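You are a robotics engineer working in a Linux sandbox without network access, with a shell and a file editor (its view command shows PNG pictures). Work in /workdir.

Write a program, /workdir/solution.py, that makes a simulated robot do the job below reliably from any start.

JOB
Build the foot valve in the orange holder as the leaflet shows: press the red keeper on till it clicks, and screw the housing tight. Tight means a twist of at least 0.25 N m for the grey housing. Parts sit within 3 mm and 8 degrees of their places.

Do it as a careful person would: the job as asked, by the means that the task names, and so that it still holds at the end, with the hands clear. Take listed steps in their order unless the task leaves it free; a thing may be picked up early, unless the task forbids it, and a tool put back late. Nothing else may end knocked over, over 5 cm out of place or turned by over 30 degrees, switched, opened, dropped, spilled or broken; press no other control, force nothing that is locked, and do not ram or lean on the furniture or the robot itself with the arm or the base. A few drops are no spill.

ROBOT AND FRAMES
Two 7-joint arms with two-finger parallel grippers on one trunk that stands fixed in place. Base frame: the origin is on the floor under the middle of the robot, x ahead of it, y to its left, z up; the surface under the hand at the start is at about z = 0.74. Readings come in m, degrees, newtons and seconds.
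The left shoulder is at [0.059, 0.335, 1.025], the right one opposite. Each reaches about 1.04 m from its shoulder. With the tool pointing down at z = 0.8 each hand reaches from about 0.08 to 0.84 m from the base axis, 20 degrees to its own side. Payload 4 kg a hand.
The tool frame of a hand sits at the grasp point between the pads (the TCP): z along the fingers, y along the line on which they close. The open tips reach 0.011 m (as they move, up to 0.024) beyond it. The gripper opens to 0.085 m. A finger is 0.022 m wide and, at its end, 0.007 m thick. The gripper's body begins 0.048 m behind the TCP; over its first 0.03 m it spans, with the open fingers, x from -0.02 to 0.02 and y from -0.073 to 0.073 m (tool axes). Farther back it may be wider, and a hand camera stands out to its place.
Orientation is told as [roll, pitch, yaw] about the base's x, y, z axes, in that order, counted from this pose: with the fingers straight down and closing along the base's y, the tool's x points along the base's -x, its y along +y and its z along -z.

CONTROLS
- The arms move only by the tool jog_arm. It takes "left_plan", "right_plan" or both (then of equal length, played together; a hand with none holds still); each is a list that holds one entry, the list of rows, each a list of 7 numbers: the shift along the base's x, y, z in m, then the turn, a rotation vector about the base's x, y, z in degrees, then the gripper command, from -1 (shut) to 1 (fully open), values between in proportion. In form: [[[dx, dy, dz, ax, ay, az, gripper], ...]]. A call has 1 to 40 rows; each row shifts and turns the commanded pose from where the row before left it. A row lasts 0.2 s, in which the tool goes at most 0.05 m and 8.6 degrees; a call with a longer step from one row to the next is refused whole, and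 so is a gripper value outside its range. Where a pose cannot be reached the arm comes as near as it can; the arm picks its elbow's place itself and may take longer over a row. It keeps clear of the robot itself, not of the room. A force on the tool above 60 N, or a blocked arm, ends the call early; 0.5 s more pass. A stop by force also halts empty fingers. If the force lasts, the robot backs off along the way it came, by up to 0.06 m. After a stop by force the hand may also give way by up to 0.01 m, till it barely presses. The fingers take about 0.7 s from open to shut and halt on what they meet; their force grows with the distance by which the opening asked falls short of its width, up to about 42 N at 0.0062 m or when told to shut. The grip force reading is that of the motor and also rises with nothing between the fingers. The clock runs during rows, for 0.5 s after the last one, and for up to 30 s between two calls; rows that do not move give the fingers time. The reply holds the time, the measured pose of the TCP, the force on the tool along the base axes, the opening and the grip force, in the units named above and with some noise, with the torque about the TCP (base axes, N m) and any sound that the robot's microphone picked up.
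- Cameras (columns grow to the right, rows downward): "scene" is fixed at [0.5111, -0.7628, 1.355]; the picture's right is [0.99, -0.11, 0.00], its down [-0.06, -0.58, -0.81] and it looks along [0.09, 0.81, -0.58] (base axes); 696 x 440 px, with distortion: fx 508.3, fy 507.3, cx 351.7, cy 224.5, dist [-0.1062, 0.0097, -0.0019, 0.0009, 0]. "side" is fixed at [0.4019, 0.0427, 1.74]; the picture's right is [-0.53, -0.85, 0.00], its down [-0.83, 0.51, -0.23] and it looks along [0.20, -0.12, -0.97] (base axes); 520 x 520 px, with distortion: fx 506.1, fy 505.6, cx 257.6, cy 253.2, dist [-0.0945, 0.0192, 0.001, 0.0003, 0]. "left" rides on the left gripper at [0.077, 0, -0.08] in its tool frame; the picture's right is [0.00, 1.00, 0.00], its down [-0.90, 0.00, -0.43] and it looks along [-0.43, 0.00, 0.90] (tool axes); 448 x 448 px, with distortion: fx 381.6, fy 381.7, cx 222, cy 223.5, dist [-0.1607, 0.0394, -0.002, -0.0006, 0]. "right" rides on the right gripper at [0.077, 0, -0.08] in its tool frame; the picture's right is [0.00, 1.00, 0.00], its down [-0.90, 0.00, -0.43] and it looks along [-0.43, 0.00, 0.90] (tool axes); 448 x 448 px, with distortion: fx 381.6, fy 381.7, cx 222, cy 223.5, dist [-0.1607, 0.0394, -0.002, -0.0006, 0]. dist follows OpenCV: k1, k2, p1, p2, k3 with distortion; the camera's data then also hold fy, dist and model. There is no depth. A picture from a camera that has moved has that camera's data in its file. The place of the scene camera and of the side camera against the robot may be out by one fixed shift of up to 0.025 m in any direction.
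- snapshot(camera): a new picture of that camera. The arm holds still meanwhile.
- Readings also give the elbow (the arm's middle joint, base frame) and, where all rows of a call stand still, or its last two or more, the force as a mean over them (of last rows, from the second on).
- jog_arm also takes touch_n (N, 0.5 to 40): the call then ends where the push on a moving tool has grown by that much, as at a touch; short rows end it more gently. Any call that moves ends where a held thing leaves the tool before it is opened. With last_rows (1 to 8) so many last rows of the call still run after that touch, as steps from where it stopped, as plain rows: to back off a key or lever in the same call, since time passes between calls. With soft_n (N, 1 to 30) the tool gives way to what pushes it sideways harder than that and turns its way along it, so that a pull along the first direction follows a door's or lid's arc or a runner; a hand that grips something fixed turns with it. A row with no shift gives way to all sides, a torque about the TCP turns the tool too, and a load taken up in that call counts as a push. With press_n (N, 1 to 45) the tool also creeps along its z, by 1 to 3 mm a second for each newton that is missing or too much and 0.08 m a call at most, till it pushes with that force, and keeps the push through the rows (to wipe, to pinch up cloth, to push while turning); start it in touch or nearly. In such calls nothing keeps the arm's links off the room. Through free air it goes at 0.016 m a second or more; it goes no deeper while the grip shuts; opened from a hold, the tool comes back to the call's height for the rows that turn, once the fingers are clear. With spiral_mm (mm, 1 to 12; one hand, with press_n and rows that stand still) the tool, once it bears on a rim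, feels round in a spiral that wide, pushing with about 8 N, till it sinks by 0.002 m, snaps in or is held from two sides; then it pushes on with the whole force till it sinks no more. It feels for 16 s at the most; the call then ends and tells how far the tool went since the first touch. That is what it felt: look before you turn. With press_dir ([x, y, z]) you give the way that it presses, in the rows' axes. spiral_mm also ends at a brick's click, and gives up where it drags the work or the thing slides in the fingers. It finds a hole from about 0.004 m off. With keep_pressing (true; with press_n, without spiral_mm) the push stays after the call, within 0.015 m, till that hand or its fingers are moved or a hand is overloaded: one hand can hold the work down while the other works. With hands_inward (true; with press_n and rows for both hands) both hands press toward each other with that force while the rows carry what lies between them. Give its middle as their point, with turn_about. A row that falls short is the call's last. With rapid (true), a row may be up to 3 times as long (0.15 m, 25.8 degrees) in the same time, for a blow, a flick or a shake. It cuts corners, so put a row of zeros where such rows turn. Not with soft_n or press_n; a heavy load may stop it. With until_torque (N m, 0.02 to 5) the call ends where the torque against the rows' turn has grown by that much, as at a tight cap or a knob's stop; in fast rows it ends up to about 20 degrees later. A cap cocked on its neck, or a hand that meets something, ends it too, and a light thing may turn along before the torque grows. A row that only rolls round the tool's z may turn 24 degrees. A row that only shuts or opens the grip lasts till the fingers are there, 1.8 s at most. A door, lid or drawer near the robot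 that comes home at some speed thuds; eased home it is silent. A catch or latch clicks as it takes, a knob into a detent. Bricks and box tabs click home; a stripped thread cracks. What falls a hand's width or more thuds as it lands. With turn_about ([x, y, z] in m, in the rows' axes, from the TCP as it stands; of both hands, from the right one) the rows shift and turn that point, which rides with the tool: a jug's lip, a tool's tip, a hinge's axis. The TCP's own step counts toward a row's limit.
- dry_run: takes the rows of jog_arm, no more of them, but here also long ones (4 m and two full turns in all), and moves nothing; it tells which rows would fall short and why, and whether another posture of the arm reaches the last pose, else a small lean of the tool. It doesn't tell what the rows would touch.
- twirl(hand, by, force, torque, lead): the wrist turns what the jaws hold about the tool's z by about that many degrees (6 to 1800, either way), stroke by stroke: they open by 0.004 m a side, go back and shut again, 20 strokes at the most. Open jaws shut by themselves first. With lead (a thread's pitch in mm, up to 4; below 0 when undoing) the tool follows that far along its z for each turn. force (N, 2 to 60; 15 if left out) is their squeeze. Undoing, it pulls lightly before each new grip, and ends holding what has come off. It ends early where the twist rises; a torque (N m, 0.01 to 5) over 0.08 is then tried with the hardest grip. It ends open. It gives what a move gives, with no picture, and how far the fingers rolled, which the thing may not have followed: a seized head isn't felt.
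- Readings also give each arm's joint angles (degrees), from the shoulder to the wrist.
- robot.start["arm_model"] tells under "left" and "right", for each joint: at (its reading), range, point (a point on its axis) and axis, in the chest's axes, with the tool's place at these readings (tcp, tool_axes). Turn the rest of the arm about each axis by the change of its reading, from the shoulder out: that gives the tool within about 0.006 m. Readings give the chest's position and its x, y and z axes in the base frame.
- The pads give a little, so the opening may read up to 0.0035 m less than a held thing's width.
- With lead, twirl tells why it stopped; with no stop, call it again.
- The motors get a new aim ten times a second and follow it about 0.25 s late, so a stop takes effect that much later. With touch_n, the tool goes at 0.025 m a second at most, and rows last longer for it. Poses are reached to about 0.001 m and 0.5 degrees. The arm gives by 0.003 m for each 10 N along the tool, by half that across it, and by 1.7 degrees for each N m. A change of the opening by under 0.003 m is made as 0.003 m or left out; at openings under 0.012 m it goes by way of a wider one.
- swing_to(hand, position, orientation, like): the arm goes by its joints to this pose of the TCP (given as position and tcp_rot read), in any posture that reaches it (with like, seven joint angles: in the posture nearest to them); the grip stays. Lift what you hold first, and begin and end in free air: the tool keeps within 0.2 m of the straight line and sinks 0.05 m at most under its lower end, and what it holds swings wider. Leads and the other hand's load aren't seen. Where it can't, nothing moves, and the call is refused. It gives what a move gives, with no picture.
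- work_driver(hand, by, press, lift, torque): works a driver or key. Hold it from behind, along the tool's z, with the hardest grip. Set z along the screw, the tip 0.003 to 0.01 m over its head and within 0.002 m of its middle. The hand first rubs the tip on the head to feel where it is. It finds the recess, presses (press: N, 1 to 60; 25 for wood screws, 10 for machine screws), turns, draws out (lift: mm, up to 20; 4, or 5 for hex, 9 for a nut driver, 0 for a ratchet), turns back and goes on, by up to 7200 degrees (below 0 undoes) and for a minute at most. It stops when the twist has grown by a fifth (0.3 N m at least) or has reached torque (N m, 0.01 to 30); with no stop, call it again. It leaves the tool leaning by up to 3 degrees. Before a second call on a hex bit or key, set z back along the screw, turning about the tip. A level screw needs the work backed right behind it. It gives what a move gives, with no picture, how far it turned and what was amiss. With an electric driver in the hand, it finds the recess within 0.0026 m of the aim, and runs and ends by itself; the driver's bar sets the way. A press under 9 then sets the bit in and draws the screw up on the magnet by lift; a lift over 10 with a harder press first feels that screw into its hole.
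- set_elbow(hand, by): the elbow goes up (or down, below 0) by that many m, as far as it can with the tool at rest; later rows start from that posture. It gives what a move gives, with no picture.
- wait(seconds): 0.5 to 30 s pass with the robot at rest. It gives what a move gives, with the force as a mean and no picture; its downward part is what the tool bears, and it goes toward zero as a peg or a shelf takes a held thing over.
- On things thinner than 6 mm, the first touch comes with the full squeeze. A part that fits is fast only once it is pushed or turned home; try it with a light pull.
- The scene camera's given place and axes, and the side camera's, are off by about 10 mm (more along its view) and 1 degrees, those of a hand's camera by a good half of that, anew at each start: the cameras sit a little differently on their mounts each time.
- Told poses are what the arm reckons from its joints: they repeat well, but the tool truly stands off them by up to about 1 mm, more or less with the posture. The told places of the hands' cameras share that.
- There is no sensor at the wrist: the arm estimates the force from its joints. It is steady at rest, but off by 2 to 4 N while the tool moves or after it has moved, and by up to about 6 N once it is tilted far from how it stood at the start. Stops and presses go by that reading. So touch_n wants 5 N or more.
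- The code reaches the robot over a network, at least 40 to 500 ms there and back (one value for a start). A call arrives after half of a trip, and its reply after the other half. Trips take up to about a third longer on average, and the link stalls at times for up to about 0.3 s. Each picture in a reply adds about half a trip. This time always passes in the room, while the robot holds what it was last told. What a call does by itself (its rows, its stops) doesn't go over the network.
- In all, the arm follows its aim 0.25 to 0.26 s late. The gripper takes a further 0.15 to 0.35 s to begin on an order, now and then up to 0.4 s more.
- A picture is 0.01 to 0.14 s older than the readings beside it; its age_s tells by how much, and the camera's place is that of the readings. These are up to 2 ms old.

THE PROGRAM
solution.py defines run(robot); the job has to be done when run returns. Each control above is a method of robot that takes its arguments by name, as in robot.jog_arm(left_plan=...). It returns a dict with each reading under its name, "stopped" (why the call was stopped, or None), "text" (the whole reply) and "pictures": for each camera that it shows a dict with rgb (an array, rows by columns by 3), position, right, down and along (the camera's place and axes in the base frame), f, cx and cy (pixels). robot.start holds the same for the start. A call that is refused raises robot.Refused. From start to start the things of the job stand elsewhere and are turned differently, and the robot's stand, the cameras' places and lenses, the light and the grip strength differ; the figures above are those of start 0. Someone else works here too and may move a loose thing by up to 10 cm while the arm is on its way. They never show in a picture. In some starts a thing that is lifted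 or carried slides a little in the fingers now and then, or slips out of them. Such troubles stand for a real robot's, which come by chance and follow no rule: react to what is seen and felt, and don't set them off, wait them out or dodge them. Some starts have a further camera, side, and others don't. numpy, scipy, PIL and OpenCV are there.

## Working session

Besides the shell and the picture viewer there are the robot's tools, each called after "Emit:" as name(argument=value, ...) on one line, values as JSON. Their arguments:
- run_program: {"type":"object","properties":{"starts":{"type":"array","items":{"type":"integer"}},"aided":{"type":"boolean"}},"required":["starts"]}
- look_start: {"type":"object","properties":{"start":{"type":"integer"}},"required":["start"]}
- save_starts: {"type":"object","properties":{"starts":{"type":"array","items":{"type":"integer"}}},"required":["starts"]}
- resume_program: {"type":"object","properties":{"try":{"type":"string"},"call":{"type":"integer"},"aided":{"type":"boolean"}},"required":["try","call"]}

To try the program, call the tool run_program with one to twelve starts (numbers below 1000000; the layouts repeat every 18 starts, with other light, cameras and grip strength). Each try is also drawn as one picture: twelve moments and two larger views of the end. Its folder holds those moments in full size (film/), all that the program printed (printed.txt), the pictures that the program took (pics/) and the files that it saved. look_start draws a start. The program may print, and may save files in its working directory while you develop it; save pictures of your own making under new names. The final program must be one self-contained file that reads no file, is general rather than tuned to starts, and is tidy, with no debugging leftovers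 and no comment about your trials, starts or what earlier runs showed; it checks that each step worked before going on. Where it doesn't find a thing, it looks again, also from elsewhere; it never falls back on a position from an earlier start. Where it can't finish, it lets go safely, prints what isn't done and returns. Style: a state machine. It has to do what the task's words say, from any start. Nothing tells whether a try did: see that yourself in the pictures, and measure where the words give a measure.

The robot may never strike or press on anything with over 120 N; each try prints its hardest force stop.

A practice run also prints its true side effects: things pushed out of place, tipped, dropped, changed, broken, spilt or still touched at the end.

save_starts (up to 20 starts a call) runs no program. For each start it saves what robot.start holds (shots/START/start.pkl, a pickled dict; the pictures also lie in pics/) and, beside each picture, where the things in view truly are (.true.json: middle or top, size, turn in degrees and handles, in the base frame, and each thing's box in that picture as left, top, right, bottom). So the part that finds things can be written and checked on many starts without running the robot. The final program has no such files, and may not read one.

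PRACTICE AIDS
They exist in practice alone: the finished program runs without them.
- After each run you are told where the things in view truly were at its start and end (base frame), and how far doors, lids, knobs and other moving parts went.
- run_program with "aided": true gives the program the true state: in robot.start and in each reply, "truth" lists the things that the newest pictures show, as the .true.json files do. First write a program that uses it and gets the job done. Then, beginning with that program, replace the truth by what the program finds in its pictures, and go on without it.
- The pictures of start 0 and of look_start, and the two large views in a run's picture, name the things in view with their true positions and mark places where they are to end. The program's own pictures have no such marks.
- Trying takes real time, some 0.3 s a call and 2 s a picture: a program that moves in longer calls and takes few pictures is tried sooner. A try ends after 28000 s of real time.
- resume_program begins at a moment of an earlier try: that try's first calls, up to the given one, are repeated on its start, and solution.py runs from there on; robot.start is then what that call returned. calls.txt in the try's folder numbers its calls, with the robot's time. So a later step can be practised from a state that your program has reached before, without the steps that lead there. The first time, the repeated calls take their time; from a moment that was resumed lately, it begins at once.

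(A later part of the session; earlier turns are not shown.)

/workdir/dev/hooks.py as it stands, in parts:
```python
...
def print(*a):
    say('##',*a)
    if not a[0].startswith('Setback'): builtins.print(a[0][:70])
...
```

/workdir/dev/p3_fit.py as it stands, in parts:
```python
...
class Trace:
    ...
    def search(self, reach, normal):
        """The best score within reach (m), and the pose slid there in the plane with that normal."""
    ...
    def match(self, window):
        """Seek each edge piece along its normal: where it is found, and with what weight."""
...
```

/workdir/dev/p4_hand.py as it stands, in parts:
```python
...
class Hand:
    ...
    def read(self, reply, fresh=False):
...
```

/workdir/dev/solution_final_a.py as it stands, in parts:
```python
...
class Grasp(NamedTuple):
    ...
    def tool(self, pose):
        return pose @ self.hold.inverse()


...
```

View /workdir/runs/046_start310/film.png

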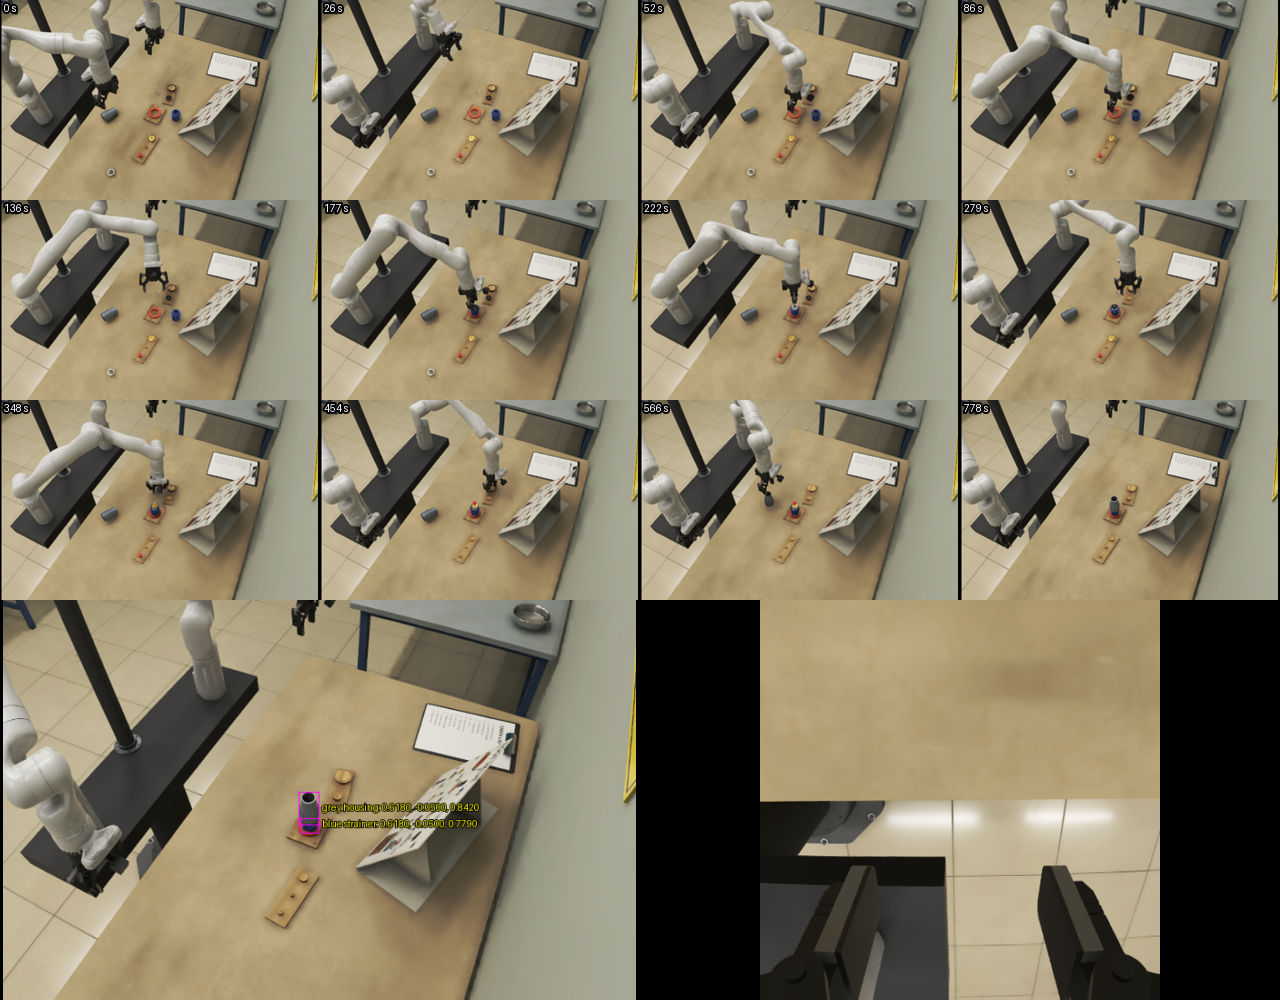

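```bash
cd /workdir; ls runs/046_start310 runs/046_start310/film; ls runs/046_start310/pics | tail -24; tail -25 runs/046_start310/calls.txt | cut -c1-200
```

```text
runs/046_start310:
calls.txt
film
film.png
pics
printed.txt
solution.py

runs/046_start310/film:
00_0s.png
01_26s.png
02_52s.png
03_86s.png
04_136s.png
05_177s.png
06_222s.png
07_279s.png
08_348s.png
09_454s.png
10_566s.png
11_778s.png
358_left.json
358_left.png
361_left.json
361_left.png
366_left.json
366_left.png
372_left.json
372_left.png
375_left.json
375_left.png
384_left.json
384_left.png
387_left.json
387_left.png
393_right.json
393_right.png
400_right.json
400_right.png
403_right.json
403_right.png
417_right.json
417_right.png
420_right.json
420_right.png
355 600.0 s jog_arm
356 601.5 s jog_arm
357 601.7 s snapshot
358 602.4 s dry_run
359 605.8 s jog_arm
360 606.0 s snapshot
361 609.6 s jog_arm
362 612.3 s jog_arm
363 614.0 s jog_arm
364 680.0 s twirl
365 748.1 s twirl
366 762.6 s twirl
367 764.1 s jog_arm
368 765.5 s jog_arm
369 766.8 s jog_arm
370 767.1 s dry_run
371 768.6 s jog_arm
372 768.8 s snapshot
373 769.1 s dry_run
374 770.6 s jog_arm
375 770.8 s snapshot
376 771.3 s dry_run
377 772.6 s jog_arm
378 772.8 s dry_run
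379 777.5 s jog_arm
```

```bash
cd /workdir && cat > /tmp/last.py <<'E'
import sys,glob,cv2,numpy as np
rows=[]
for r in sys.argv[1:]:
    P=sorted(glob.glob('/workdir/runs/%s/pics/*_left.png'%r)+glob.glob('/workdir/runs/%s/pics/*_right.png'%r),key=lambda f:int(f.split('/')[-1].split('_')[0]))
    ims=[cv2.imread(P[k]).copy() for k in (-13,-3,-2)]
    for im in ims: cv2.putText(im,r,(3,14),0,.5,(0,0,255),1)
    rows.append(np.hstack(ims))
cv2.imwrite('/tmp/v.png',np.vstack(rows))
E
python /tmp/last.py 046_start309 046_start310
```

```text
(no output)
```

View /tmp/v.png

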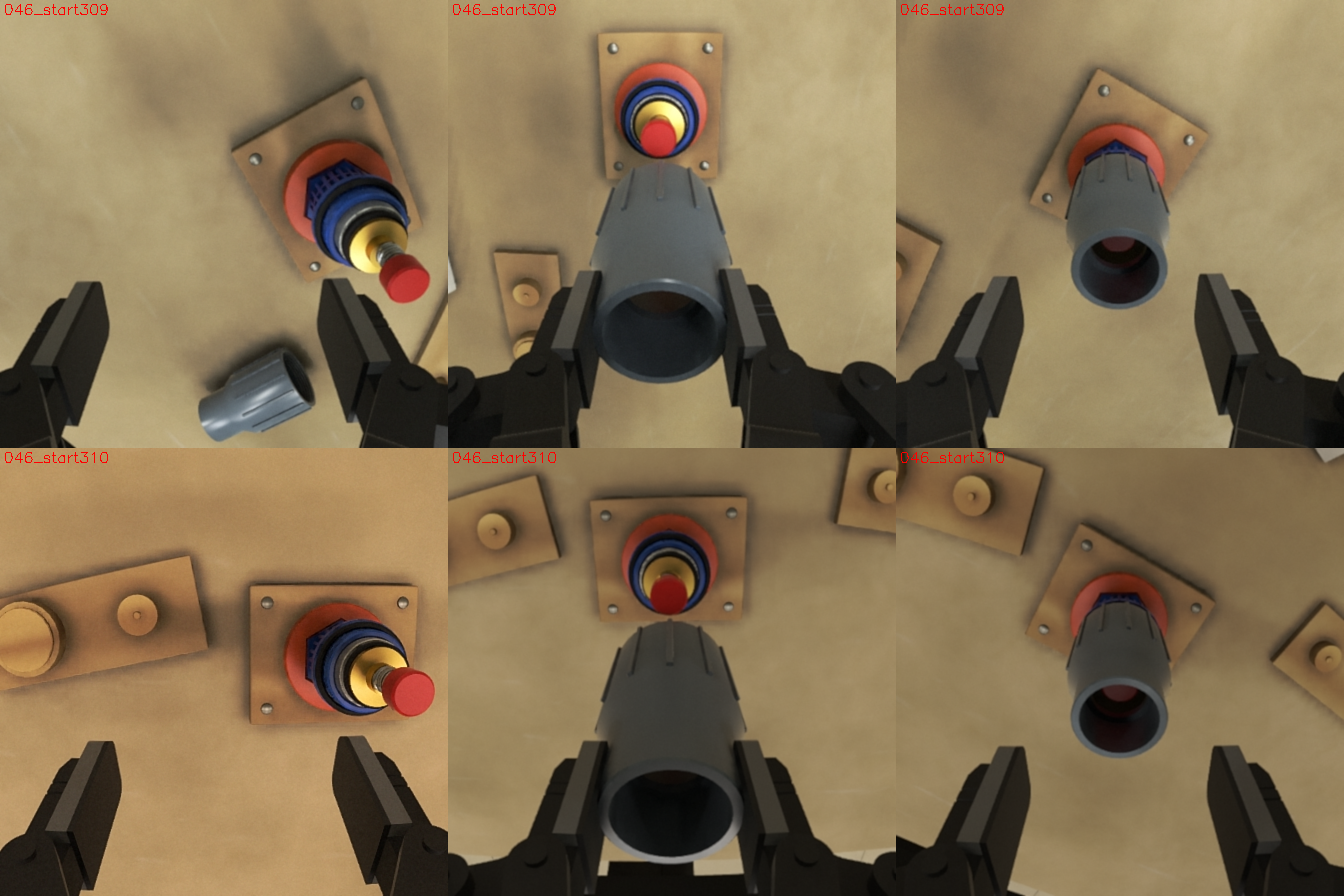

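Emit:
run_program(starts=[312,313,314,315,316,317,1018,2019,3020,4021,5022,6023])

```text
start 312: the program ran to its end; ended at 904 s after 500 calls; force stops 0; side effects: none; picture: runs/047_start312/film.png
truly, at the start (base frame, m): blue strainer middle [0.58, -0.014, 0.769], turned 107.0 degrees; stemmed seat middle [0.683, -0.26, 0.764], turned 1.0 degrees; rubber disc middle [0.721, 0.243, 0.761], turned -103.0 degrees; brass flange middle [0.708, -0.059, 0.764], turned -103.0 degrees; steel spring middle [0.837, 0.119, 0.747], turned 81.0 degrees; black o-ring middle [0.738, 0.316, 0.761], turned -103.0 degrees; red keeper middle [0.684, -0.166, 0.764], turned -103.0 degrees; grey housing middle [0.849, -0.009, 0.766], turned -89.0 degrees; short bobbin strip middle [0.73, 0.279, 0.751], turned -103.0 degrees; long bobbin strip middle [0.696, -0.113, 0.751], turned -103.0 degrees
truly, at the end (base frame, m): blue strainer middle [0.668, 0.05, 0.779], turned 88.0 degrees; stemmed seat middle [0.668, 0.049, 0.826], turned 28.0 degrees; rubber disc middle [0.669, 0.049, 0.816], turned -102.0 degrees; brass flange middle [0.669, 0.049, 0.824], turned -89.0 degrees; steel spring middle [0.669, 0.049, 0.836], turned 81.0 degrees; black o-ring middle [0.668, 0.049, 0.798], turned -92.0 degrees; red keeper middle [0.668, 0.049, 0.85], turned -13.0 degrees; grey housing middle [0.668, 0.05, 0.842], turned 111.0 degrees
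Setback with the disc: it is not fast in its place
Setback with the o-ring: it is not fast in its place
Setback with the o-ring: it is not between the fingers
The foot valve is built: the keeper has clicked and the housing is tight.

start 313: the program ran to its end; ended at 930 s after 385 calls; force stops 0; side effects: none; picture: runs/047_start313/film.png
truly, at the start (base frame, m): blue strainer middle [0.595, 0.093, 0.769], turned 93.0 degrees; stemmed seat middle [0.635, -0.422, 0.764], turned 99.0 degrees; rubber disc middle [0.579, 0.186, 0.761], turned -113.0 degrees; brass flange middle [0.595, -0.139, 0.764], turned -68.0 degrees; steel spring middle [0.539, -0.324, 0.747], turned -146.0 degrees; black o-ring middle [0.608, 0.255, 0.761], turned -113.0 degrees; red keeper middle [0.636, -0.241, 0.764], turned -68.0 degrees; grey housing middle [0.479, -0.171, 0.766], turned -71.0 degrees; short bobbin strip middle [0.594, 0.22, 0.751], turned -113.0 degrees; long bobbin strip middle [0.615, -0.19, 0.751], turned -68.0 degrees; foot valve leaflet middle [0.846, 0.132, 0.873], turned -82.0 degrees
truly, at the end (base frame, m): blue strainer middle [0.518, 0.0, 0.779], turned 90.0 degrees; stemmed seat middle [0.519, 0.0, 0.826], turned 90.0 degrees; rubber disc middle [0.519, 0.0, 0.816], turned -117.0 degrees; brass flange middle [0.519, 0.001, 0.824], turned -67.0 degrees; steel spring middle [0.52, 0.0, 0.836], turned -149.0 degrees; black o-ring middle [0.519, 0.0, 0.798], turned -124.0 degrees; red keeper middle [0.519, 0.0, 0.85], turned -67.0 degrees; grey housing middle [0.518, 0.0, 0.842], turned 176.0 degrees; short bobbin strip middle [0.594, 0.22, 0.751], turned -113.0 degrees
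The foot valve is built: the keeper has clicked and the housing is tight.

start 314: the program ran to its end; ended at 1134 s after 580 calls; force stops 0; side effects: none; picture: runs/047_start314/film.png
truly, at the start (base frame, m): blue strainer middle [0.576, 0.031, 0.769], turned 48.0 degrees; stemmed seat middle [0.578, 0.368, 0.764], turned 45.0 degrees; rubber disc middle [0.676, 0.31, 0.761], turned -101.0 degrees; brass flange middle [0.703, 0.048, 0.764], turned -93.0 degrees; steel spring middle [0.652, -0.051, 0.746], turned 88.0 degrees; black o-ring middle [0.69, 0.384, 0.761], turned -101.0 degrees; red keeper middle [0.698, -0.062, 0.764], turned -93.0 degrees; grey housing middle [0.457, 0.083, 0.766], turned 152.0 degrees; long bobbin strip middle [0.7, -0.007, 0.751], turned -93.0 degrees; short bobbin strip middle [0.683, 0.347, 0.751], turned -101.0 degrees
truly, at the end (base frame, m): blue strainer middle [0.618, 0.15, 0.779], turned 90.0 degrees; stemmed seat middle [0.618, 0.15, 0.826], turned 41.0 degrees; rubber disc middle [0.618, 0.15, 0.816], turned -92.0 degrees; brass flange middle [0.617, 0.15, 0.824], turned -93.0 degrees; steel spring middle [0.617, 0.149, 0.836], turned -137.0 degrees; black o-ring middle [0.618, 0.15, 0.798], turned -90.0 degrees; red keeper middle [0.618, 0.15, 0.85], turned -71.0 degrees; grey housing middle [0.618, 0.15, 0.842], turned -101.0 degrees; short bobbin strip middle [0.683, 0.347, 0.751], turned -101.0 degrees
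Setback with the strainer: it slipped from the fingers
Setback with the strainer: it slipped from the fingers
Setback with the o-ring: it is not between the fingers
Setback with the housing: it slipped from the fingers
The foot valve is built: the keeper has clicked and the housing is tight.

start 315: the program ran to its end; ended at 749 s after 465 calls; force stops 0; side effects: none; picture: runs/047_start315/film.png
truly, at the start (base frame, m): blue strainer middle [0.779, -0.118, 0.769], turned -58.0 degrees; stemmed seat middle [0.742, 0.099, 0.764], turned -23.0 degrees; rubber disc middle [0.686, 0.181, 0.761], turned -92.0 degrees; brass flange middle [0.685, -0.051, 0.764], turned -93.0 degrees; steel spring middle [0.624, -0.134, 0.747], turned 41.0 degrees; black o-ring middle [0.689, 0.256, 0.761], turned -92.0 degrees; red keeper middle [0.68, -0.161, 0.764], turned -93.0 degrees; grey housing middle [0.544, -0.353, 0.766], turned -85.0 degrees; short bobbin strip middle [0.688, 0.218, 0.751], turned -92.0 degrees; long bobbin strip middle [0.682, -0.106, 0.751], turned -93.0 degrees
truly, at the end (base frame, m): blue strainer middle [0.437, 0.051, 0.766], turned 1.0 degrees; stemmed seat middle [0.437, 0.001, 0.76], turned -104.0 degrees; rubber disc middle [0.437, 0.01, 0.761], turned 0.0 degrees; brass flange middle [0.437, 0.003, 0.759], turned 0.0 degrees; steel spring middle [0.437, -0.009, 0.756], turned -173.0 degrees; black o-ring middle [0.437, 0.027, 0.765], turned 1.0 degrees; red keeper middle [0.437, -0.022, 0.754], turned -3.0 degrees; grey housing middle [0.438, -0.019, 0.766], turned -179.0 degrees
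Setback with the strainer: it is not where it was
Setback with the seat: it slipped from the fingers
Setback with the housing: it slipped from the fingers
Setback with the housing: the valve does not stand as it was built
Setback with the housing: the valve does not stand as it was built
Setback with the housing: the left arm was held up
Setback with the housing: the left arm was held up
Setback with the housing: the left arm was held up
Setback with the housing: the left arm was held up
Setback with the housing: the left arm was held up
Not done: housing

start 316: the program ran to its end; ended at 745 s after 377 calls; force stops 0; side effects: none; picture: runs/047_start316/film.png
truly, at the start (base frame, m): blue strainer middle [0.583, 0.335, 0.769], turned -24.0 degrees; stemmed seat middle [0.593, 0.159, 0.764], turned 34.0 degrees; rubber disc middle [0.714, 0.125, 0.761], turned -81.0 degrees; brass flange middle [0.75, -0.101, 0.764], turned -114.0 degrees; steel spring middle [0.751, -0.001, 0.747], turned -30.0 degrees; black o-ring middle [0.702, 0.199, 0.761], turned -81.0 degrees; red keeper middle [0.706, -0.202, 0.764], turned -114.0 degrees; grey housing middle [0.539, -0.112, 0.766], turned -178.0 degrees; short bobbin strip middle [0.708, 0.162, 0.751], turned -81.0 degrees; long bobbin strip middle [0.728, -0.152, 0.751], turned -114.0 degrees
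truly, at the end (base frame, m): blue strainer middle [0.618, 0.05, 0.779], turned -31.0 degrees; stemmed seat middle [0.617, 0.05, 0.826], turned 31.0 degrees; rubber disc middle [0.618, 0.05, 0.816], turned -85.0 degrees; brass flange middle [0.617, 0.05, 0.824], turned -117.0 degrees; steel spring middle [0.616, 0.049, 0.836], turned -32.0 degrees; black o-ring middle [0.618, 0.05, 0.798], turned -78.0 degrees; red keeper middle [0.617, 0.05, 0.85], turned -117.0 degrees; grey housing middle [0.618, 0.05, 0.842], turned 47.0 degrees
The foot valve is built: the keeper has clicked and the housing is tight.

start 317: the program ran to its end; ended at 773 s after 418 calls; force stops 0; side effects: none; picture: runs/047_start317/film.png
truly, at the start (base frame, m): blue strainer middle [0.635, 0.33, 0.769], turned -128.0 degrees; stemmed seat middle [0.621, -0.328, 0.764], turned 116.0 degrees; rubber disc middle [0.539, 0.236, 0.761], turned -58.0 degrees; brass flange middle [0.561, -0.115, 0.764], turned -77.0 degrees; steel spring middle [0.605, 0.215, 0.747], turned 19.0 degrees; black o-ring middle [0.499, 0.299, 0.761], turned -58.0 degrees; red keeper middle [0.586, -0.222, 0.764], turned -77.0 degrees; grey housing middle [0.43, -0.134, 0.766], turned 79.0 degrees; long bobbin strip middle [0.574, -0.169, 0.751], turned -77.0 degrees; short bobbin strip middle [0.519, 0.268, 0.751], turned -58.0 degrees; foot valve leaflet middle [0.843, -0.03, 0.873], turned -89.0 degrees
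truly, at the end (base frame, m): blue strainer middle [0.568, 0.05, 0.779], turned -149.0 degrees; stemmed seat middle [0.568, 0.05, 0.826], turned 120.0 degrees; rubber disc middle [0.569, 0.05, 0.816], turned -56.0 degrees; brass flange middle [0.569, 0.05, 0.824], turned -76.0 degrees; steel spring middle [0.569, 0.05, 0.836], turned 28.0 degrees; black o-ring middle [0.568, 0.05, 0.798], turned -59.0 degrees; grey housing middle [0.568, 0.05, 0.842], turned -64.0 degrees; short bobbin strip middle [0.519, 0.268, 0.751], turned -58.0 degrees
Setback with the spring: it is not where it was
The foot valve is built: the keeper has clicked and the housing is tight.

start 1018: the program ran to its end; ended at 825 s after 404 calls; force stops 0; side effects: none; picture: runs/047_start1018/film.png
truly, at the start (base frame, m): blue strainer middle [0.584, 0.335, 0.769], turned -24.0 degrees; stemmed seat middle [0.593, 0.158, 0.764], turned 34.0 degrees; rubber disc middle [0.714, 0.125, 0.761], turned -81.0 degrees; brass flange middle [0.75, -0.101, 0.764], turned -114.0 degrees; steel spring middle [0.751, -0.001, 0.747], turned -30.0 degrees; black o-ring middle [0.702, 0.199, 0.761], turned -81.0 degrees; red keeper middle [0.706, -0.202, 0.764], turned -114.0 degrees; grey housing middle [0.539, -0.112, 0.766], turned -178.0 degrees; long bobbin strip middle [0.728, -0.152, 0.751], turned -114.0 degrees; short bobbin strip middle [0.708, 0.162, 0.751], turned -81.0 degrees
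truly, at the end (base frame, m): blue strainer middle [0.618, 0.05, 0.779], turned -32.0 degrees; stemmed seat middle [0.618, 0.05, 0.826], turned 28.0 degrees; rubber disc middle [0.617, 0.049, 0.816], turned -84.0 degrees; brass flange middle [0.617, 0.05, 0.824], turned -115.0 degrees; steel spring middle [0.617, 0.049, 0.836], turned -36.0 degrees; black o-ring middle [0.618, 0.05, 0.798], turned -81.0 degrees; red keeper middle [0.618, 0.05, 0.85], turned -115.0 degrees; grey housing middle [0.618, 0.05, 0.842], turned 136.0 degrees
Setback with the housing: it is not where it was
The foot valve is built: the keeper has clicked and the housing is tight.

start 2019: the program ran to its end; ended at 855 s after 446 calls; force stops 0; side effects: none; picture: runs/047_start2019/film.png
truly, at the start (base frame, m): blue strainer middle [0.586, 0.196, 0.769], turned -28.0 degrees; stemmed seat middle [0.503, -0.214, 0.764], turned 127.0 degrees; rubber disc middle [0.694, 0.212, 0.761], turned -93.0 degrees; brass flange middle [0.65, -0.085, 0.764], turned -127.0 degrees; steel spring middle [0.615, -0.278, 0.747], turned 53.0 degrees; black o-ring middle [0.698, 0.287, 0.761], turned -93.0 degrees; red keeper middle [0.584, -0.173, 0.764], turned -127.0 degrees; grey housing middle [0.442, -0.075, 0.766], turned -173.0 degrees; short bobbin strip middle [0.696, 0.25, 0.751], turned -93.0 degrees; long bobbin strip middle [0.617, -0.129, 0.751], turned -127.0 degrees
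truly, at the end (base frame, m): blue strainer middle [0.568, 0.05, 0.779], turned -31.0 degrees; stemmed seat middle [0.568, 0.05, 0.826], turned 119.0 degrees; rubber disc middle [0.568, 0.049, 0.816], turned -95.0 degrees; brass flange middle [0.568, 0.05, 0.824], turned -132.0 degrees; steel spring middle [0.568, 0.05, 0.836], turned 168.0 degrees; black o-ring middle [0.569, 0.051, 0.798], turned -94.0 degrees; red keeper middle [0.568, 0.05, 0.85], turned -129.0 degrees; grey housing middle [0.568, 0.05, 0.842], turned 51.0 degrees
Setback with the strainer: it is not where it was
Setback with the spring: it slipped from the fingers
The foot valve is built: the keeper has clicked and the housing is tight.

start 3020: the program ran to its end; ended at 842 s after 464 calls; force stops 0; side effects: none; picture: runs/047_start3020/film.png
truly, at the start (base frame, m): blue strainer middle [0.513, 0.297, 0.769], turned -125.0 degrees; stemmed seat middle [0.75, 0.109, 0.764], turned 78.0 degrees; rubber disc middle [0.712, 0.228, 0.761], turned -93.0 degrees; brass flange middle [0.615, 0.014, 0.764], turned -120.0 degrees; steel spring middle [0.758, 0.054, 0.747], turned -96.0 degrees; black o-ring middle [0.716, 0.303, 0.761], turned -93.0 degrees; red keeper middle [0.559, -0.081, 0.764], turned -120.0 degrees; grey housing middle [0.751, -0.041, 0.766], turned -117.0 degrees; short bobbin strip middle [0.714, 0.266, 0.751], turned -93.0 degrees
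truly, at the end (base frame, m): blue strainer middle [0.618, 0.15, 0.779], turned -150.0 degrees; stemmed seat middle [0.618, 0.15, 0.826], turned 84.0 degrees; rubber disc middle [0.618, 0.15, 0.816], turned -86.0 degrees; brass flange middle [0.618, 0.15, 0.824], turned -118.0 degrees; black o-ring middle [0.618, 0.15, 0.798], turned -89.0 degrees; red keeper middle [0.618, 0.15, 0.85], turned -119.0 degrees; grey housing middle [0.618, 0.15, 0.842], turned 145.0 degrees
Setback with the spring: it is not where it seemed to be
The foot valve is built: the keeper has clicked and the housing is tight.

start 4021: the program ran to its end; ended at 878 s after 403 calls; force stops 0; side effects: none; picture: runs/047_start4021/film.png
truly, at the start (base frame, m): blue strainer middle [0.595, 0.093, 0.769], turned 93.0 degrees; stemmed seat middle [0.635, -0.422, 0.764], turned 99.0 degrees; rubber disc middle [0.579, 0.186, 0.761], turned -113.0 degrees; brass flange middle [0.595, -0.139, 0.764], turned -68.0 degrees; steel spring middle [0.539, -0.324, 0.747], turned -146.0 degrees; black o-ring middle [0.608, 0.255, 0.761], turned -113.0 degrees; red keeper middle [0.636, -0.241, 0.764], turned -68.0 degrees; grey housing middle [0.479, -0.171, 0.766], turned -71.0 degrees; short bobbin strip middle [0.594, 0.22, 0.751], turned -113.0 degrees; long bobbin strip middle [0.615, -0.19, 0.751], turned -68.0 degrees; foot valve leaflet middle [0.846, 0.132, 0.873], turned -82.0 degrees
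truly, at the end (base frame, m): blue strainer middle [0.518, 0.0, 0.779], turned 89.0 degrees; stemmed seat middle [0.518, 0.0, 0.826], turned 90.0 degrees; rubber disc middle [0.518, -0.001, 0.816], turned -113.0 degrees; brass flange middle [0.519, 0.0, 0.824], turned -67.0 degrees; steel spring middle [0.518, -0.001, 0.836], turned -147.0 degrees; black o-ring middle [0.518, 0.001, 0.798], turned -110.0 degrees; red keeper middle [0.518, 0.0, 0.85], turned -67.0 degrees; grey housing middle [0.518, 0.0, 0.842], turned 83.0 degrees; short bobbin strip middle [0.594, 0.22, 0.751], turned -113.0 degrees
The foot valve is built: the keeper has clicked and the housing is tight.

start 5022: the program ran to its end; ended at 805 s after 385 calls; force stops 0; side effects: none; picture: runs/047_start5022/film.png
truly, at the start (base frame, m): blue strainer middle [0.503, -0.02, 0.769], turned 80.0 degrees; stemmed seat middle [0.798, -0.114, 0.764], turned 73.0 degrees; rubber disc middle [0.592, 0.197, 0.761], turned -88.0 degrees; brass flange middle [0.718, 0.003, 0.764], turned -89.0 degrees; steel spring middle [0.613, -0.216, 0.747], turned -152.0 degrees; black o-ring middle [0.59, 0.271, 0.761], turned -88.0 degrees; red keeper middle [0.719, -0.107, 0.764], turned -89.0 degrees; grey housing middle [0.758, -0.338, 0.766], turned 47.0 degrees; short bobbin strip middle [0.591, 0.234, 0.751], turned -88.0 degrees; long bobbin strip middle [0.719, -0.052, 0.751], turned -89.0 degrees
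truly, at the end (base frame, m): blue strainer middle [0.618, 0.05, 0.779], turned 90.0 degrees; stemmed seat middle [0.618, 0.051, 0.826], turned 67.0 degrees; rubber disc middle [0.618, 0.051, 0.816], turned -90.0 degrees; brass flange middle [0.618, 0.051, 0.824], turned -90.0 degrees; steel spring middle [0.618, 0.05, 0.836], turned -152.0 degrees; black o-ring middle [0.619, 0.051, 0.798], turned -89.0 degrees; red keeper middle [0.618, 0.051, 0.85], turned -90.0 degrees; grey housing middle [0.618, 0.05, 0.842], turned 170.0 degrees; short bobbin strip middle [0.591, 0.234, 0.751], turned -88.0 degrees
The foot valve is built: the keeper has clicked and the housing is tight.

start 6023: the program ran to its end; ended at 991 s after 777 calls; force stops 0; side effects: fv body on the floor; picture: runs/047_start6023/film.png
truly, at the start (base frame, m): blue strainer middle [0.635, 0.331, 0.769], turned -128.0 degrees; stemmed seat middle [0.621, -0.327, 0.764], turned 116.0 degrees; rubber disc middle [0.539, 0.236, 0.761], turned -58.0 degrees; brass flange middle [0.561, -0.115, 0.764], turned -77.0 degrees; steel spring middle [0.605, 0.215, 0.747], turned 19.0 degrees; black o-ring middle [0.499, 0.299, 0.761], turned -58.0 degrees; red keeper middle [0.587, -0.222, 0.764], turned -77.0 degrees; grey housing middle [0.43, -0.134, 0.766], turned 79.0 degrees; long bobbin strip middle [0.574, -0.169, 0.751], turned -77.0 degrees; short bobbin strip middle [0.519, 0.268, 0.751], turned -58.0 degrees; foot valve leaflet middle [0.843, -0.029, 0.873], turned -89.0 degrees
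truly, at the end (base frame, m): blue strainer middle [0.568, 0.05, 0.779], turned -150.0 degrees; stemmed seat middle [0.568, 0.051, 0.826], turned 120.0 degrees; rubber disc middle [0.569, 0.051, 0.816], turned -56.0 degrees; brass flange middle [0.568, 0.051, 0.824], turned -76.0 degrees; steel spring middle [0.568, 0.05, 0.836], turned 5.0 degrees; black o-ring middle [0.569, 0.051, 0.798], turned -59.0 degrees; red keeper middle [0.568, 0.051, 0.85], turned -95.0 degrees; grey housing middle [-0.433, 0.698, 0.027], turned 148.0 degrees; short bobbin strip middle [0.519, 0.267, 0.751], turned -58.0 degrees
Setback with the housing: it slipped from the fingers
Setback with the housing: it slipped from the fingers
Setback with the housing: it is not where it seemed to be
Setback with the housing: it is not found
Setback with the housing: it is not found
Setback with the housing: it is not found
Setback with the housing: it is not found
Setback with the housing: it is not found
Setback with the housing: it is not found
Not done: housing
```

```bash
cd /workdir && cat > /tmp/p.py <<'E'
import sys,glob,cv2,numpy as np
r=sys.argv[1]; P=sorted(glob.glob('/workdir/runs/%s/pics/*_left.png'%r)+glob.glob('/workdir/runs/%s/pics/*_right.png'%r),key=lambda f:int(f.split('/')[-1].split('_')[0]))
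if len(sys.argv)<3: print(' '.join(f.split('/')[-1][:-4] for f in P)); sys.exit()
a,b=int(sys.argv[2]),int(sys.argv[3]); ims=[]
for f in P:
    n=int(f.split('/')[-1].split('_')[0])
    if a<=n<=b:
        im=cv2.resize(cv2.imread(f),(320,320),interpolation=cv2.INTER_AREA); cv2.putText(im,f.split('/')[-1][:-4],(3,14),0,.5,(0,0,255),1); ims.append(im)
while len(ims)%4: ims.append(ims[0]*0)
cv2.imwrite('/tmp/v.png',np.vstack([np.hstack(ims[i:i+4]) for i in range(0,len(ims),4)]))
E
python /tmp/p.py 047_start315 | tr ' ' '\n' | tail -22 | tr '\n' ' '; echo; tail -75 runs/047_start315/calls.txt | tr '\n' ';' | sed 's/ s / /g'; echo; python /tmp/p.py 047_start6023 | tr ' ' '\n' | sed -n 62,95p | tr '\n' ' '
```

```text
401_right 408_right 417_right 420_right 423_right 426_right 431_right 437_right 440_right 449_right 452_right 458_left 464_left 467_left 475_left 476_left 479_left 480_left 483_left 488_left 491_left 496_left 
391 634.2 jog_arm;392 638.0 jog_arm;393 640.0 jog_arm;394 641.5 jog_arm;395 642.9 jog_arm;396 643.0 snapshot;397 643.5 dry_run;398 648.1 jog_arm;399 648.2 snapshot;400 650.0 jog_arm;401 651.8 jog_arm;402 654.0 jog_arm;403 655.4 jog_arm;404 658.0 jog_arm;405 658.2 dry_run;406 661.6 jog_arm;407 661.7 snapshot;408 661.9 dry_run;409 663.5 jog_arm;410 663.6 snapshot;411 673.0 jog_arm;412 673.2 dry_run;413 679.0 jog_arm;414 679.0 dry_run;415 683.1 jog_arm;416 683.1 snapshot;417 684.5 jog_arm;418 687.0 jog_arm;419 689.1 jog_arm;420 690.5 jog_arm;421 691.9 jog_arm;422 692.0 snapshot;423 692.5 dry_run;424 695.9 jog_arm;425 696.0 snapshot;426 699.2 jog_arm;427 701.2 jog_arm;428 702.6 jog_arm;429 704.2 jog_arm;430 704.3 dry_run;431 705.7 jog_arm;432 705.8 snapshot;433 706.3 snapshot;434 706.8 dry_run;435 709.0 jog_arm;436 709.1 snapshot;437 709.6 snapshot;438 710.2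 dry_run;439 713.2 jog_arm;440 713.3 snapshot;441 713.8 dry_run;442 716.9 jog_arm;443 719.1 jog_arm;444 720.1 jog_arm;445 720.2 snapshot;446 720.7 dry_run;447 723.5 jog_arm;448 723.6 snapshot;449 724.1 dry_run;450 727.3 jog_arm;451 729.7 jog_arm;452 730.7 jog_arm;453 730.8 snapshot;454 731.3 dry_run;455 734.5 jog_arm;456 734.6 dry_run;457 736.5 jog_arm;458 737.7 jog_arm;459 739.5 jog_arm;460 740.9 jog_arm;461 742.7 jog_arm;462 742.8 dry_run;463 747.6 jog_arm;464 747.7 dry_run;465 748.9 jog_arm;
295_right 298_right 312_left 315_left 320_left 349_left 353_left 362_left 365_left 368_left 371_left 378_right 384_right 394_right 397_right 403_left 410_left 417_left 420_left 423_left 426_left 430_left 433_left 442_left 445_left 448_left 452_left 455_left 458_left 461_left 464_left 467_left 472_right 475_right 
```

```bash
cd /workdir && python /tmp/p.py 047_start315 417 485
```

```text
(no output)
```

View /tmp/v.png

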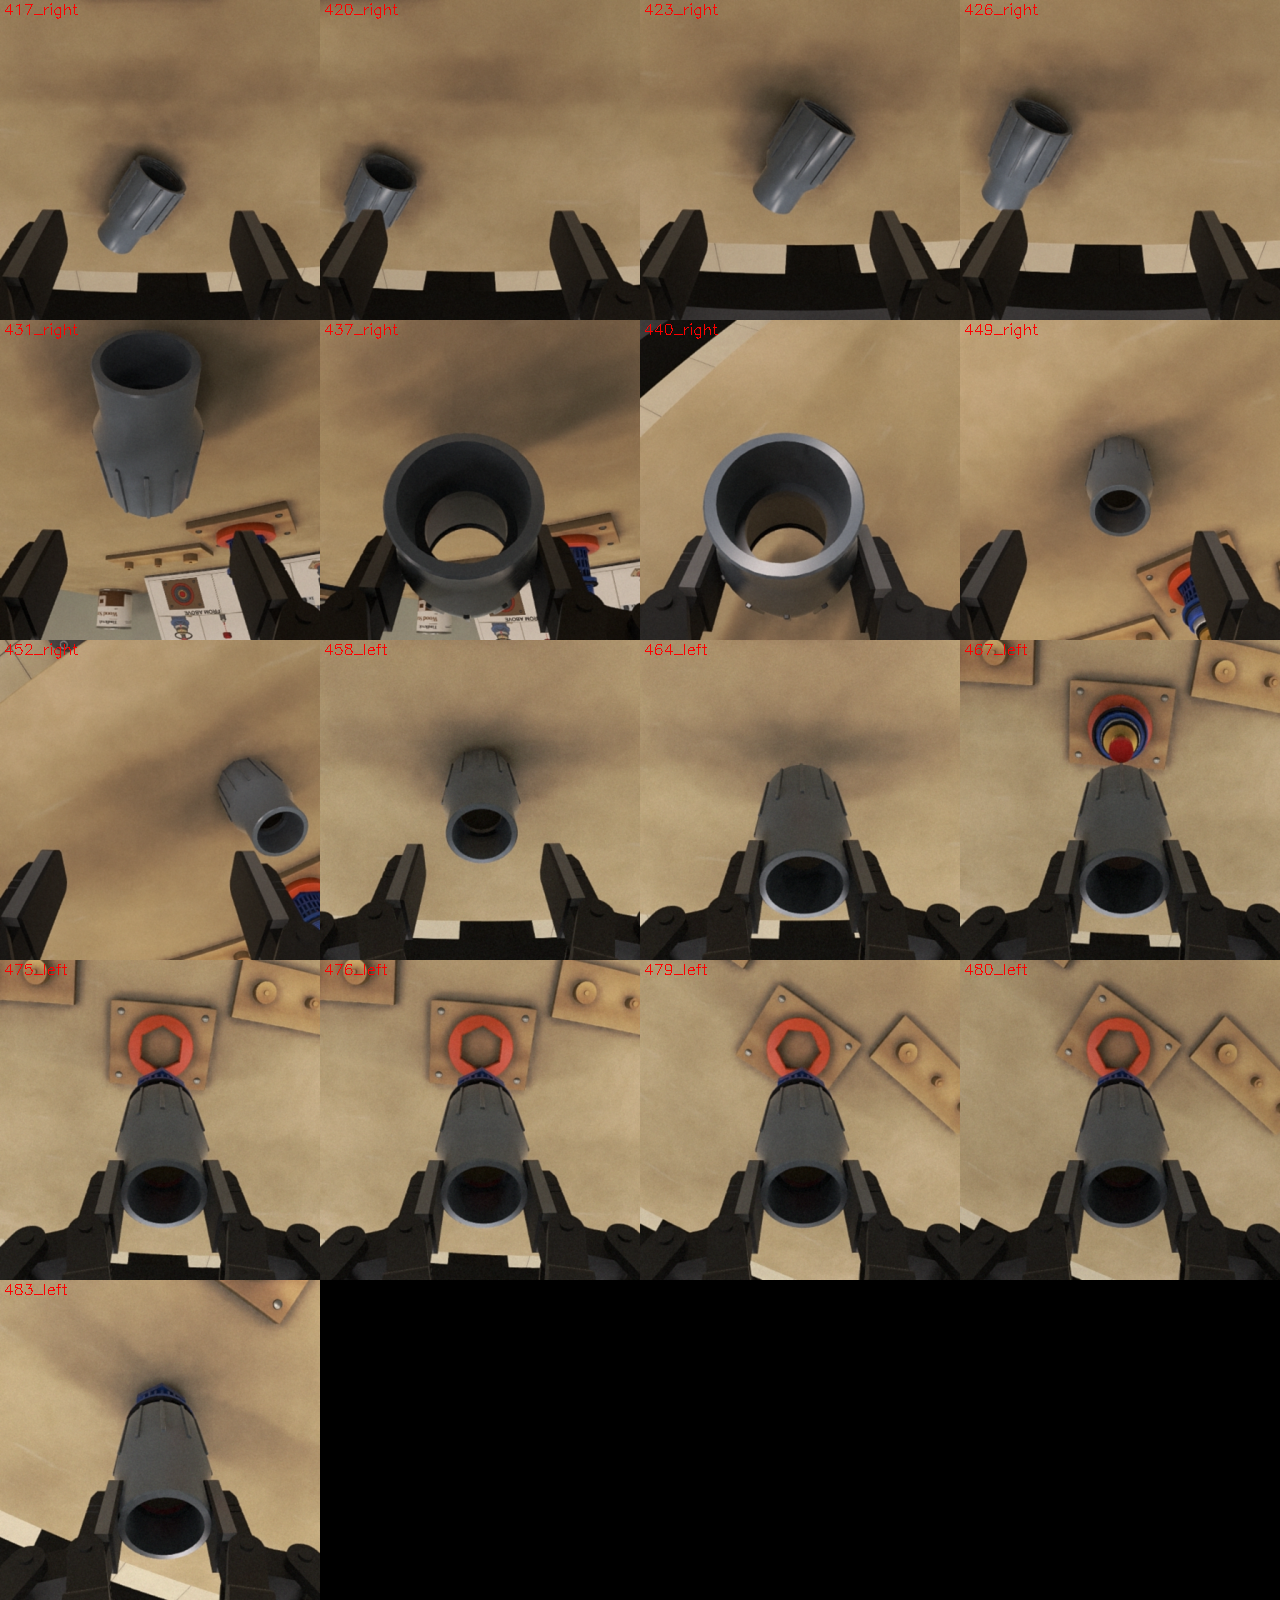

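```bash
cd /workdir && cat > solution.py <<'E'
def run(robot):
    s=robot.start
    print({k:s[k] for k in s if k.startswith('left_') and 'joint' not in k},s.get('stopped'),s.get('heard'))
    r=robot.snapshot(camera='left')
    print([(t['name'],t['centre'],t['tilt']) for t in r['truth'] if 'hous' in t['name'] or 'strainer' in t['name']])
E
python /tmp/p.py 047_start6023 394 461
```

```text
(no output)
```

Emit:
resume_program(try="047_start315", call=427, aided=true)

```text
start 315: the program ran to its end; ended at 701 s after 1 calls; force stops 0; side effects: fv body is still touched; picture: runs/048_start315/film.png
truly, at the start (base frame, m): blue strainer middle [0.779, -0.118, 0.769], turned -58.0 degrees; stemmed seat middle [0.742, 0.099, 0.764], turned -23.0 degrees; rubber disc middle [0.686, 0.181, 0.761], turned -92.0 degrees; brass flange middle [0.685, -0.051, 0.764], turned -93.0 degrees; steel spring middle [0.624, -0.134, 0.747], turned 41.0 degrees; black o-ring middle [0.689, 0.256, 0.761], turned -92.0 degrees; red keeper middle [0.68, -0.161, 0.764], turned -93.0 degrees; grey housing middle [0.544, -0.353, 0.766], turned -85.0 degrees; short bobbin strip middle [0.688, 0.218, 0.751], turned -92.0 degrees; long bobbin strip middle [0.682, -0.106, 0.751], turned -93.0 degrees
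truly, at the end (base frame, m): blue strainer middle [0.618, 0.05, 0.779], turned -30.0 degrees; stemmed seat middle [0.619, 0.05, 0.826], turned -8.0 degrees; rubber disc middle [0.619, 0.05, 0.816], turned -86.0 degrees; brass flange middle [0.618, 0.05, 0.824], turned -87.0 degrees; steel spring middle [0.619, 0.05, 0.836], turned 46.0 degrees; black o-ring middle [0.619, 0.05, 0.798], turned -90.0 degrees; red keeper middle [0.619, 0.05, 0.85], turned -87.0 degrees; grey housing middle [0.618, 0.05, 0.85], turned 125.0 degrees; long bobbin strip middle [0.682, -0.106, 0.751], turned -93.0 degrees; short bobbin strip middle [0.688, 0.218, 0.751], turned -92.0 degrees; foot valve leaflet middle [0.931, -0.024, 0.873], turned -89.0 degrees
{'left_position': [0.6173, 0.049, 0.8991], 'left_tcp_rot': [-0.1, 1.3, -175.7], 'left_ft_force': [-0.2, -1.2, 0.4], 'left_wrist_torque': [0.42, 0.02, -0.03], 'left_grip_width': 0.0376, 'left_finger_force': 16.4, 'left_elbow': [0.3521, 0.202, 1.3002]} stopped in row 7 (left hand): the force on the tool changed by as much as was asked; the commanded pose now lies on the row's line, as far along as the tool got None
[('blue strainer', [0.618, 0.05, 0.779], 0), ('grey housing', [0.618, 0.05, 0.85], 0)]
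```

View /tmp/v.png

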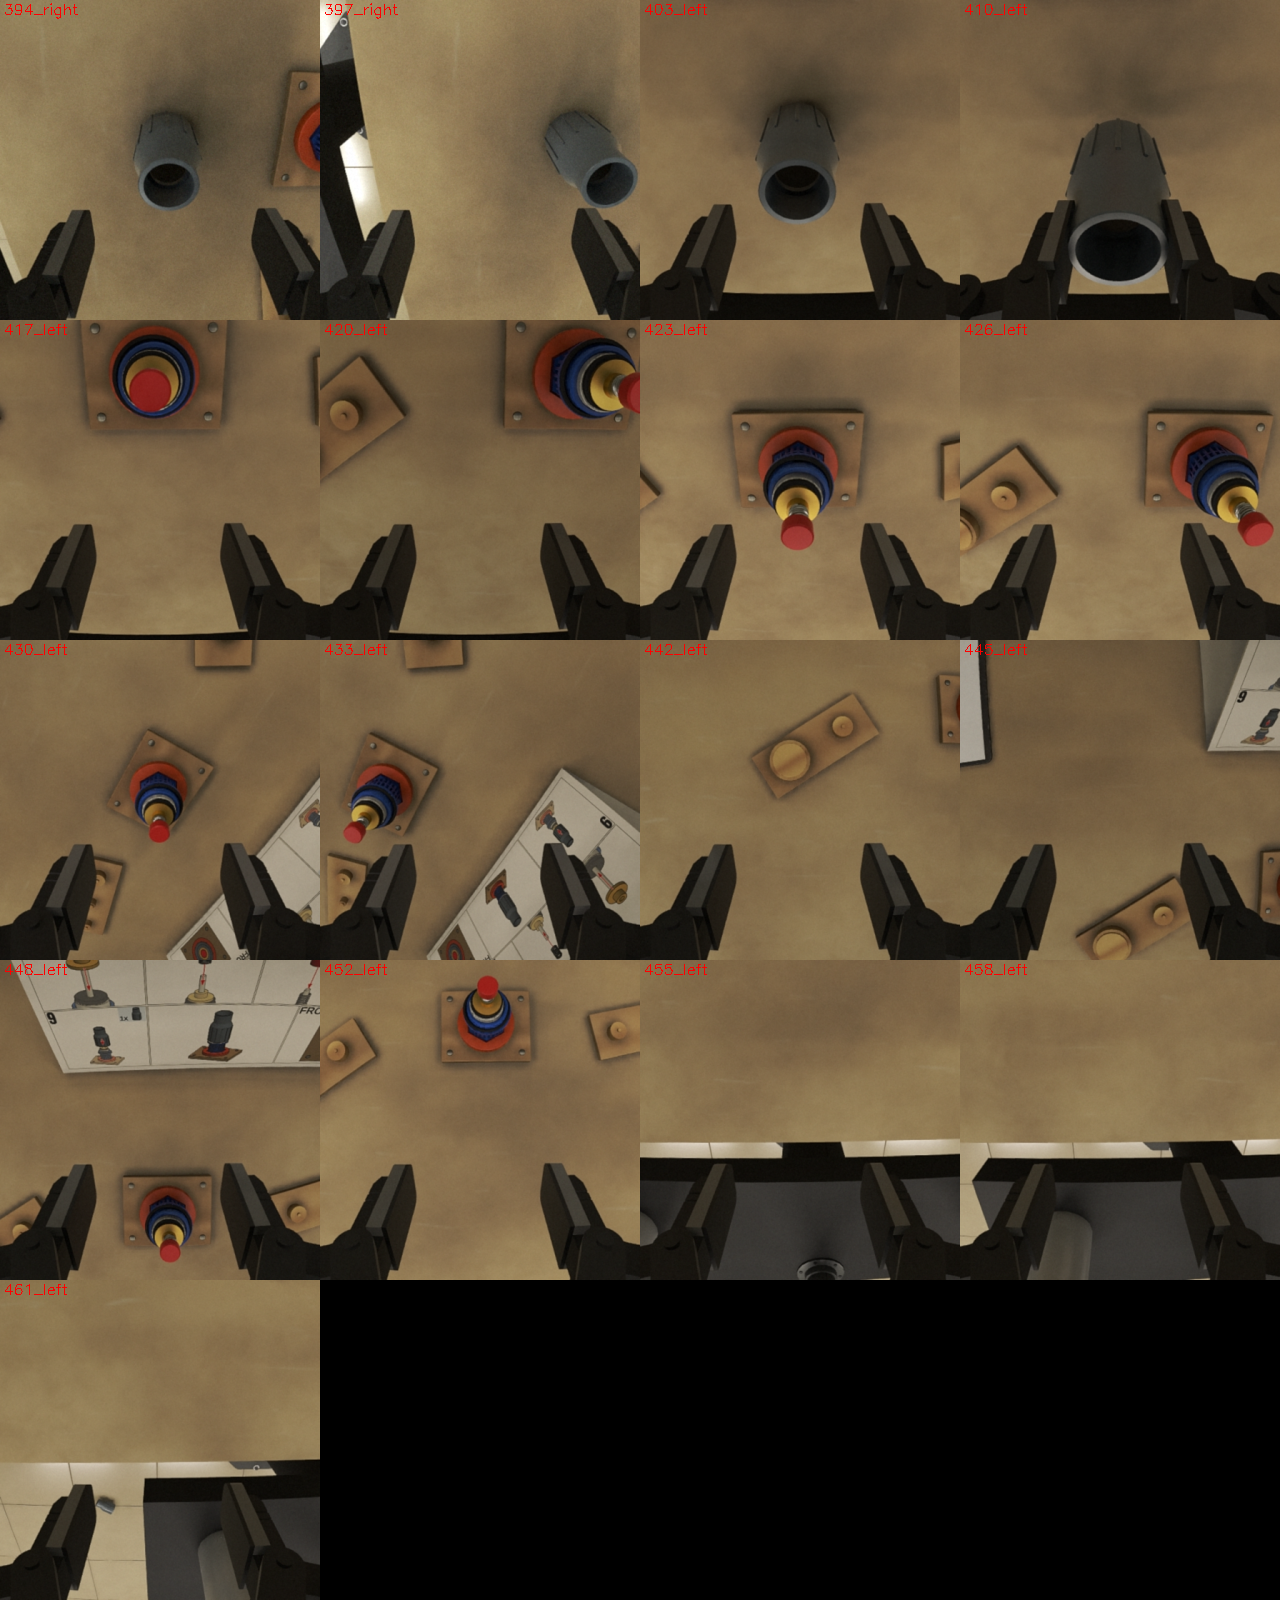

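```bash
cd /workdir && cat > /tmp/drops.py <<'E'
import glob,re,numpy as np,collections
rows=[]; N=collections.Counter(); nruns=0
for f in sorted(glob.glob('/workdir/runs/*/trace.txt')):
    L=open(f).read().split('\n'); part=st=None; nruns+=1
    for i,l in enumerate(L):
        m=re.match(r'(\S+)/(\w+) call',l)
        if m: part,st=m[1],m[2]
        d=re.search(r'(left the tool.*@|FORCED DROP at) \[(.*)\]',l)
        if d:
            N[part,d[1][:4]]+=1
            if part!='housing': continue
            p=np.array([float(x) for x in d[2].split()]); end=None
            for k in L[i+1:]:
                if 'left the tool' in k or 'FORCED DROP' in k or '/PICK' in k: break
                e=re.search(r"find #\d+ housing \('\S+', \[(.*)\], (\d+)\)",k)
                if e: end=np.array([float(x) for x in e[1].split(',')]),e[2]
            rows.append((f.split('/')[-2],st,d[1][:4],p,end))
for r in rows: print(r[0],r[1],r[2],r[3].round().astype(int),'->',r[4] and (r[4][0].astype(int).tolist(),r[4][1],int(np.hypot(*(r[4][0]-r[3])[:2]))))
print(nruns,dict(N))
E
python /tmp/drops.py
```

```text
029_start10 PICK FORC [ 540 -112  819] -> ([553, -108, 766], '90', 14)
029_start10 INSERT FORC [617  81 961] -> ([551, 105, 786], '13', 70)
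029_start11 SET_DOWN FORC [414 -34 836] -> ([421, -13, 766], '90', 22)
029_start11 SET_DOWN FORC [405  30 788] -> None
029_start11 SURVEY left [410  40 970] -> None
029_start12 SET_DOWN FORC [430  11 861] -> ([452, -23, 782], '0', 40)
029_start7 SET_DOWN FORC [ 469 -129  832] -> ([462, -133, 766], '90', 7)
029_start7 SET_DOWN FORC [439 -28 899] -> ([518, -88, 768], '103', 98)
029_start7 SET_DOWN left [413 129 832] -> ([510, 150, 766], '90', 99)
030_start206 SET_DOWN left [456 137 836] -> ([474, 234, 766], '90', 98)
031_start209 INSERT left [459  43 920] -> ([428, -34, 766], '90', 83)
033_start0 INSERT left [524  47 957] -> ([412, -146, 766], '90', 223)
037_start244 SET_DOWN left [477   8 837] -> ([457, -45, 766], '90', 56)
037_start250 SET_DOWN left [456 -11 813] -> ([515, -48, 766], '90', 69)
037_start251 INSERT left [512 111 918] -> ([553, 232, 766], '90', 127)
91 {('strainer', 'left'): 13, ('flange', 'left'): 14, ('disc', 'left'): 2, ('strainer', 'FORC'): 5, ('seat', 'FORC'): 6, ('flange', 'FORC'): 5, ('spring', 'FORC'): 5, ('keeper', 'FORC'): 5, ('o-ring', 'FORC'): 32, ('housing', 'FORC'): 7, ('seat', 'left'): 7, ('housing', 'left'): 8, ('disc', 'FORC'): 2, ('keeper', 'left'): 3, ('spring', 'left'): 3, ('o-ring', 'left'): 10}
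```

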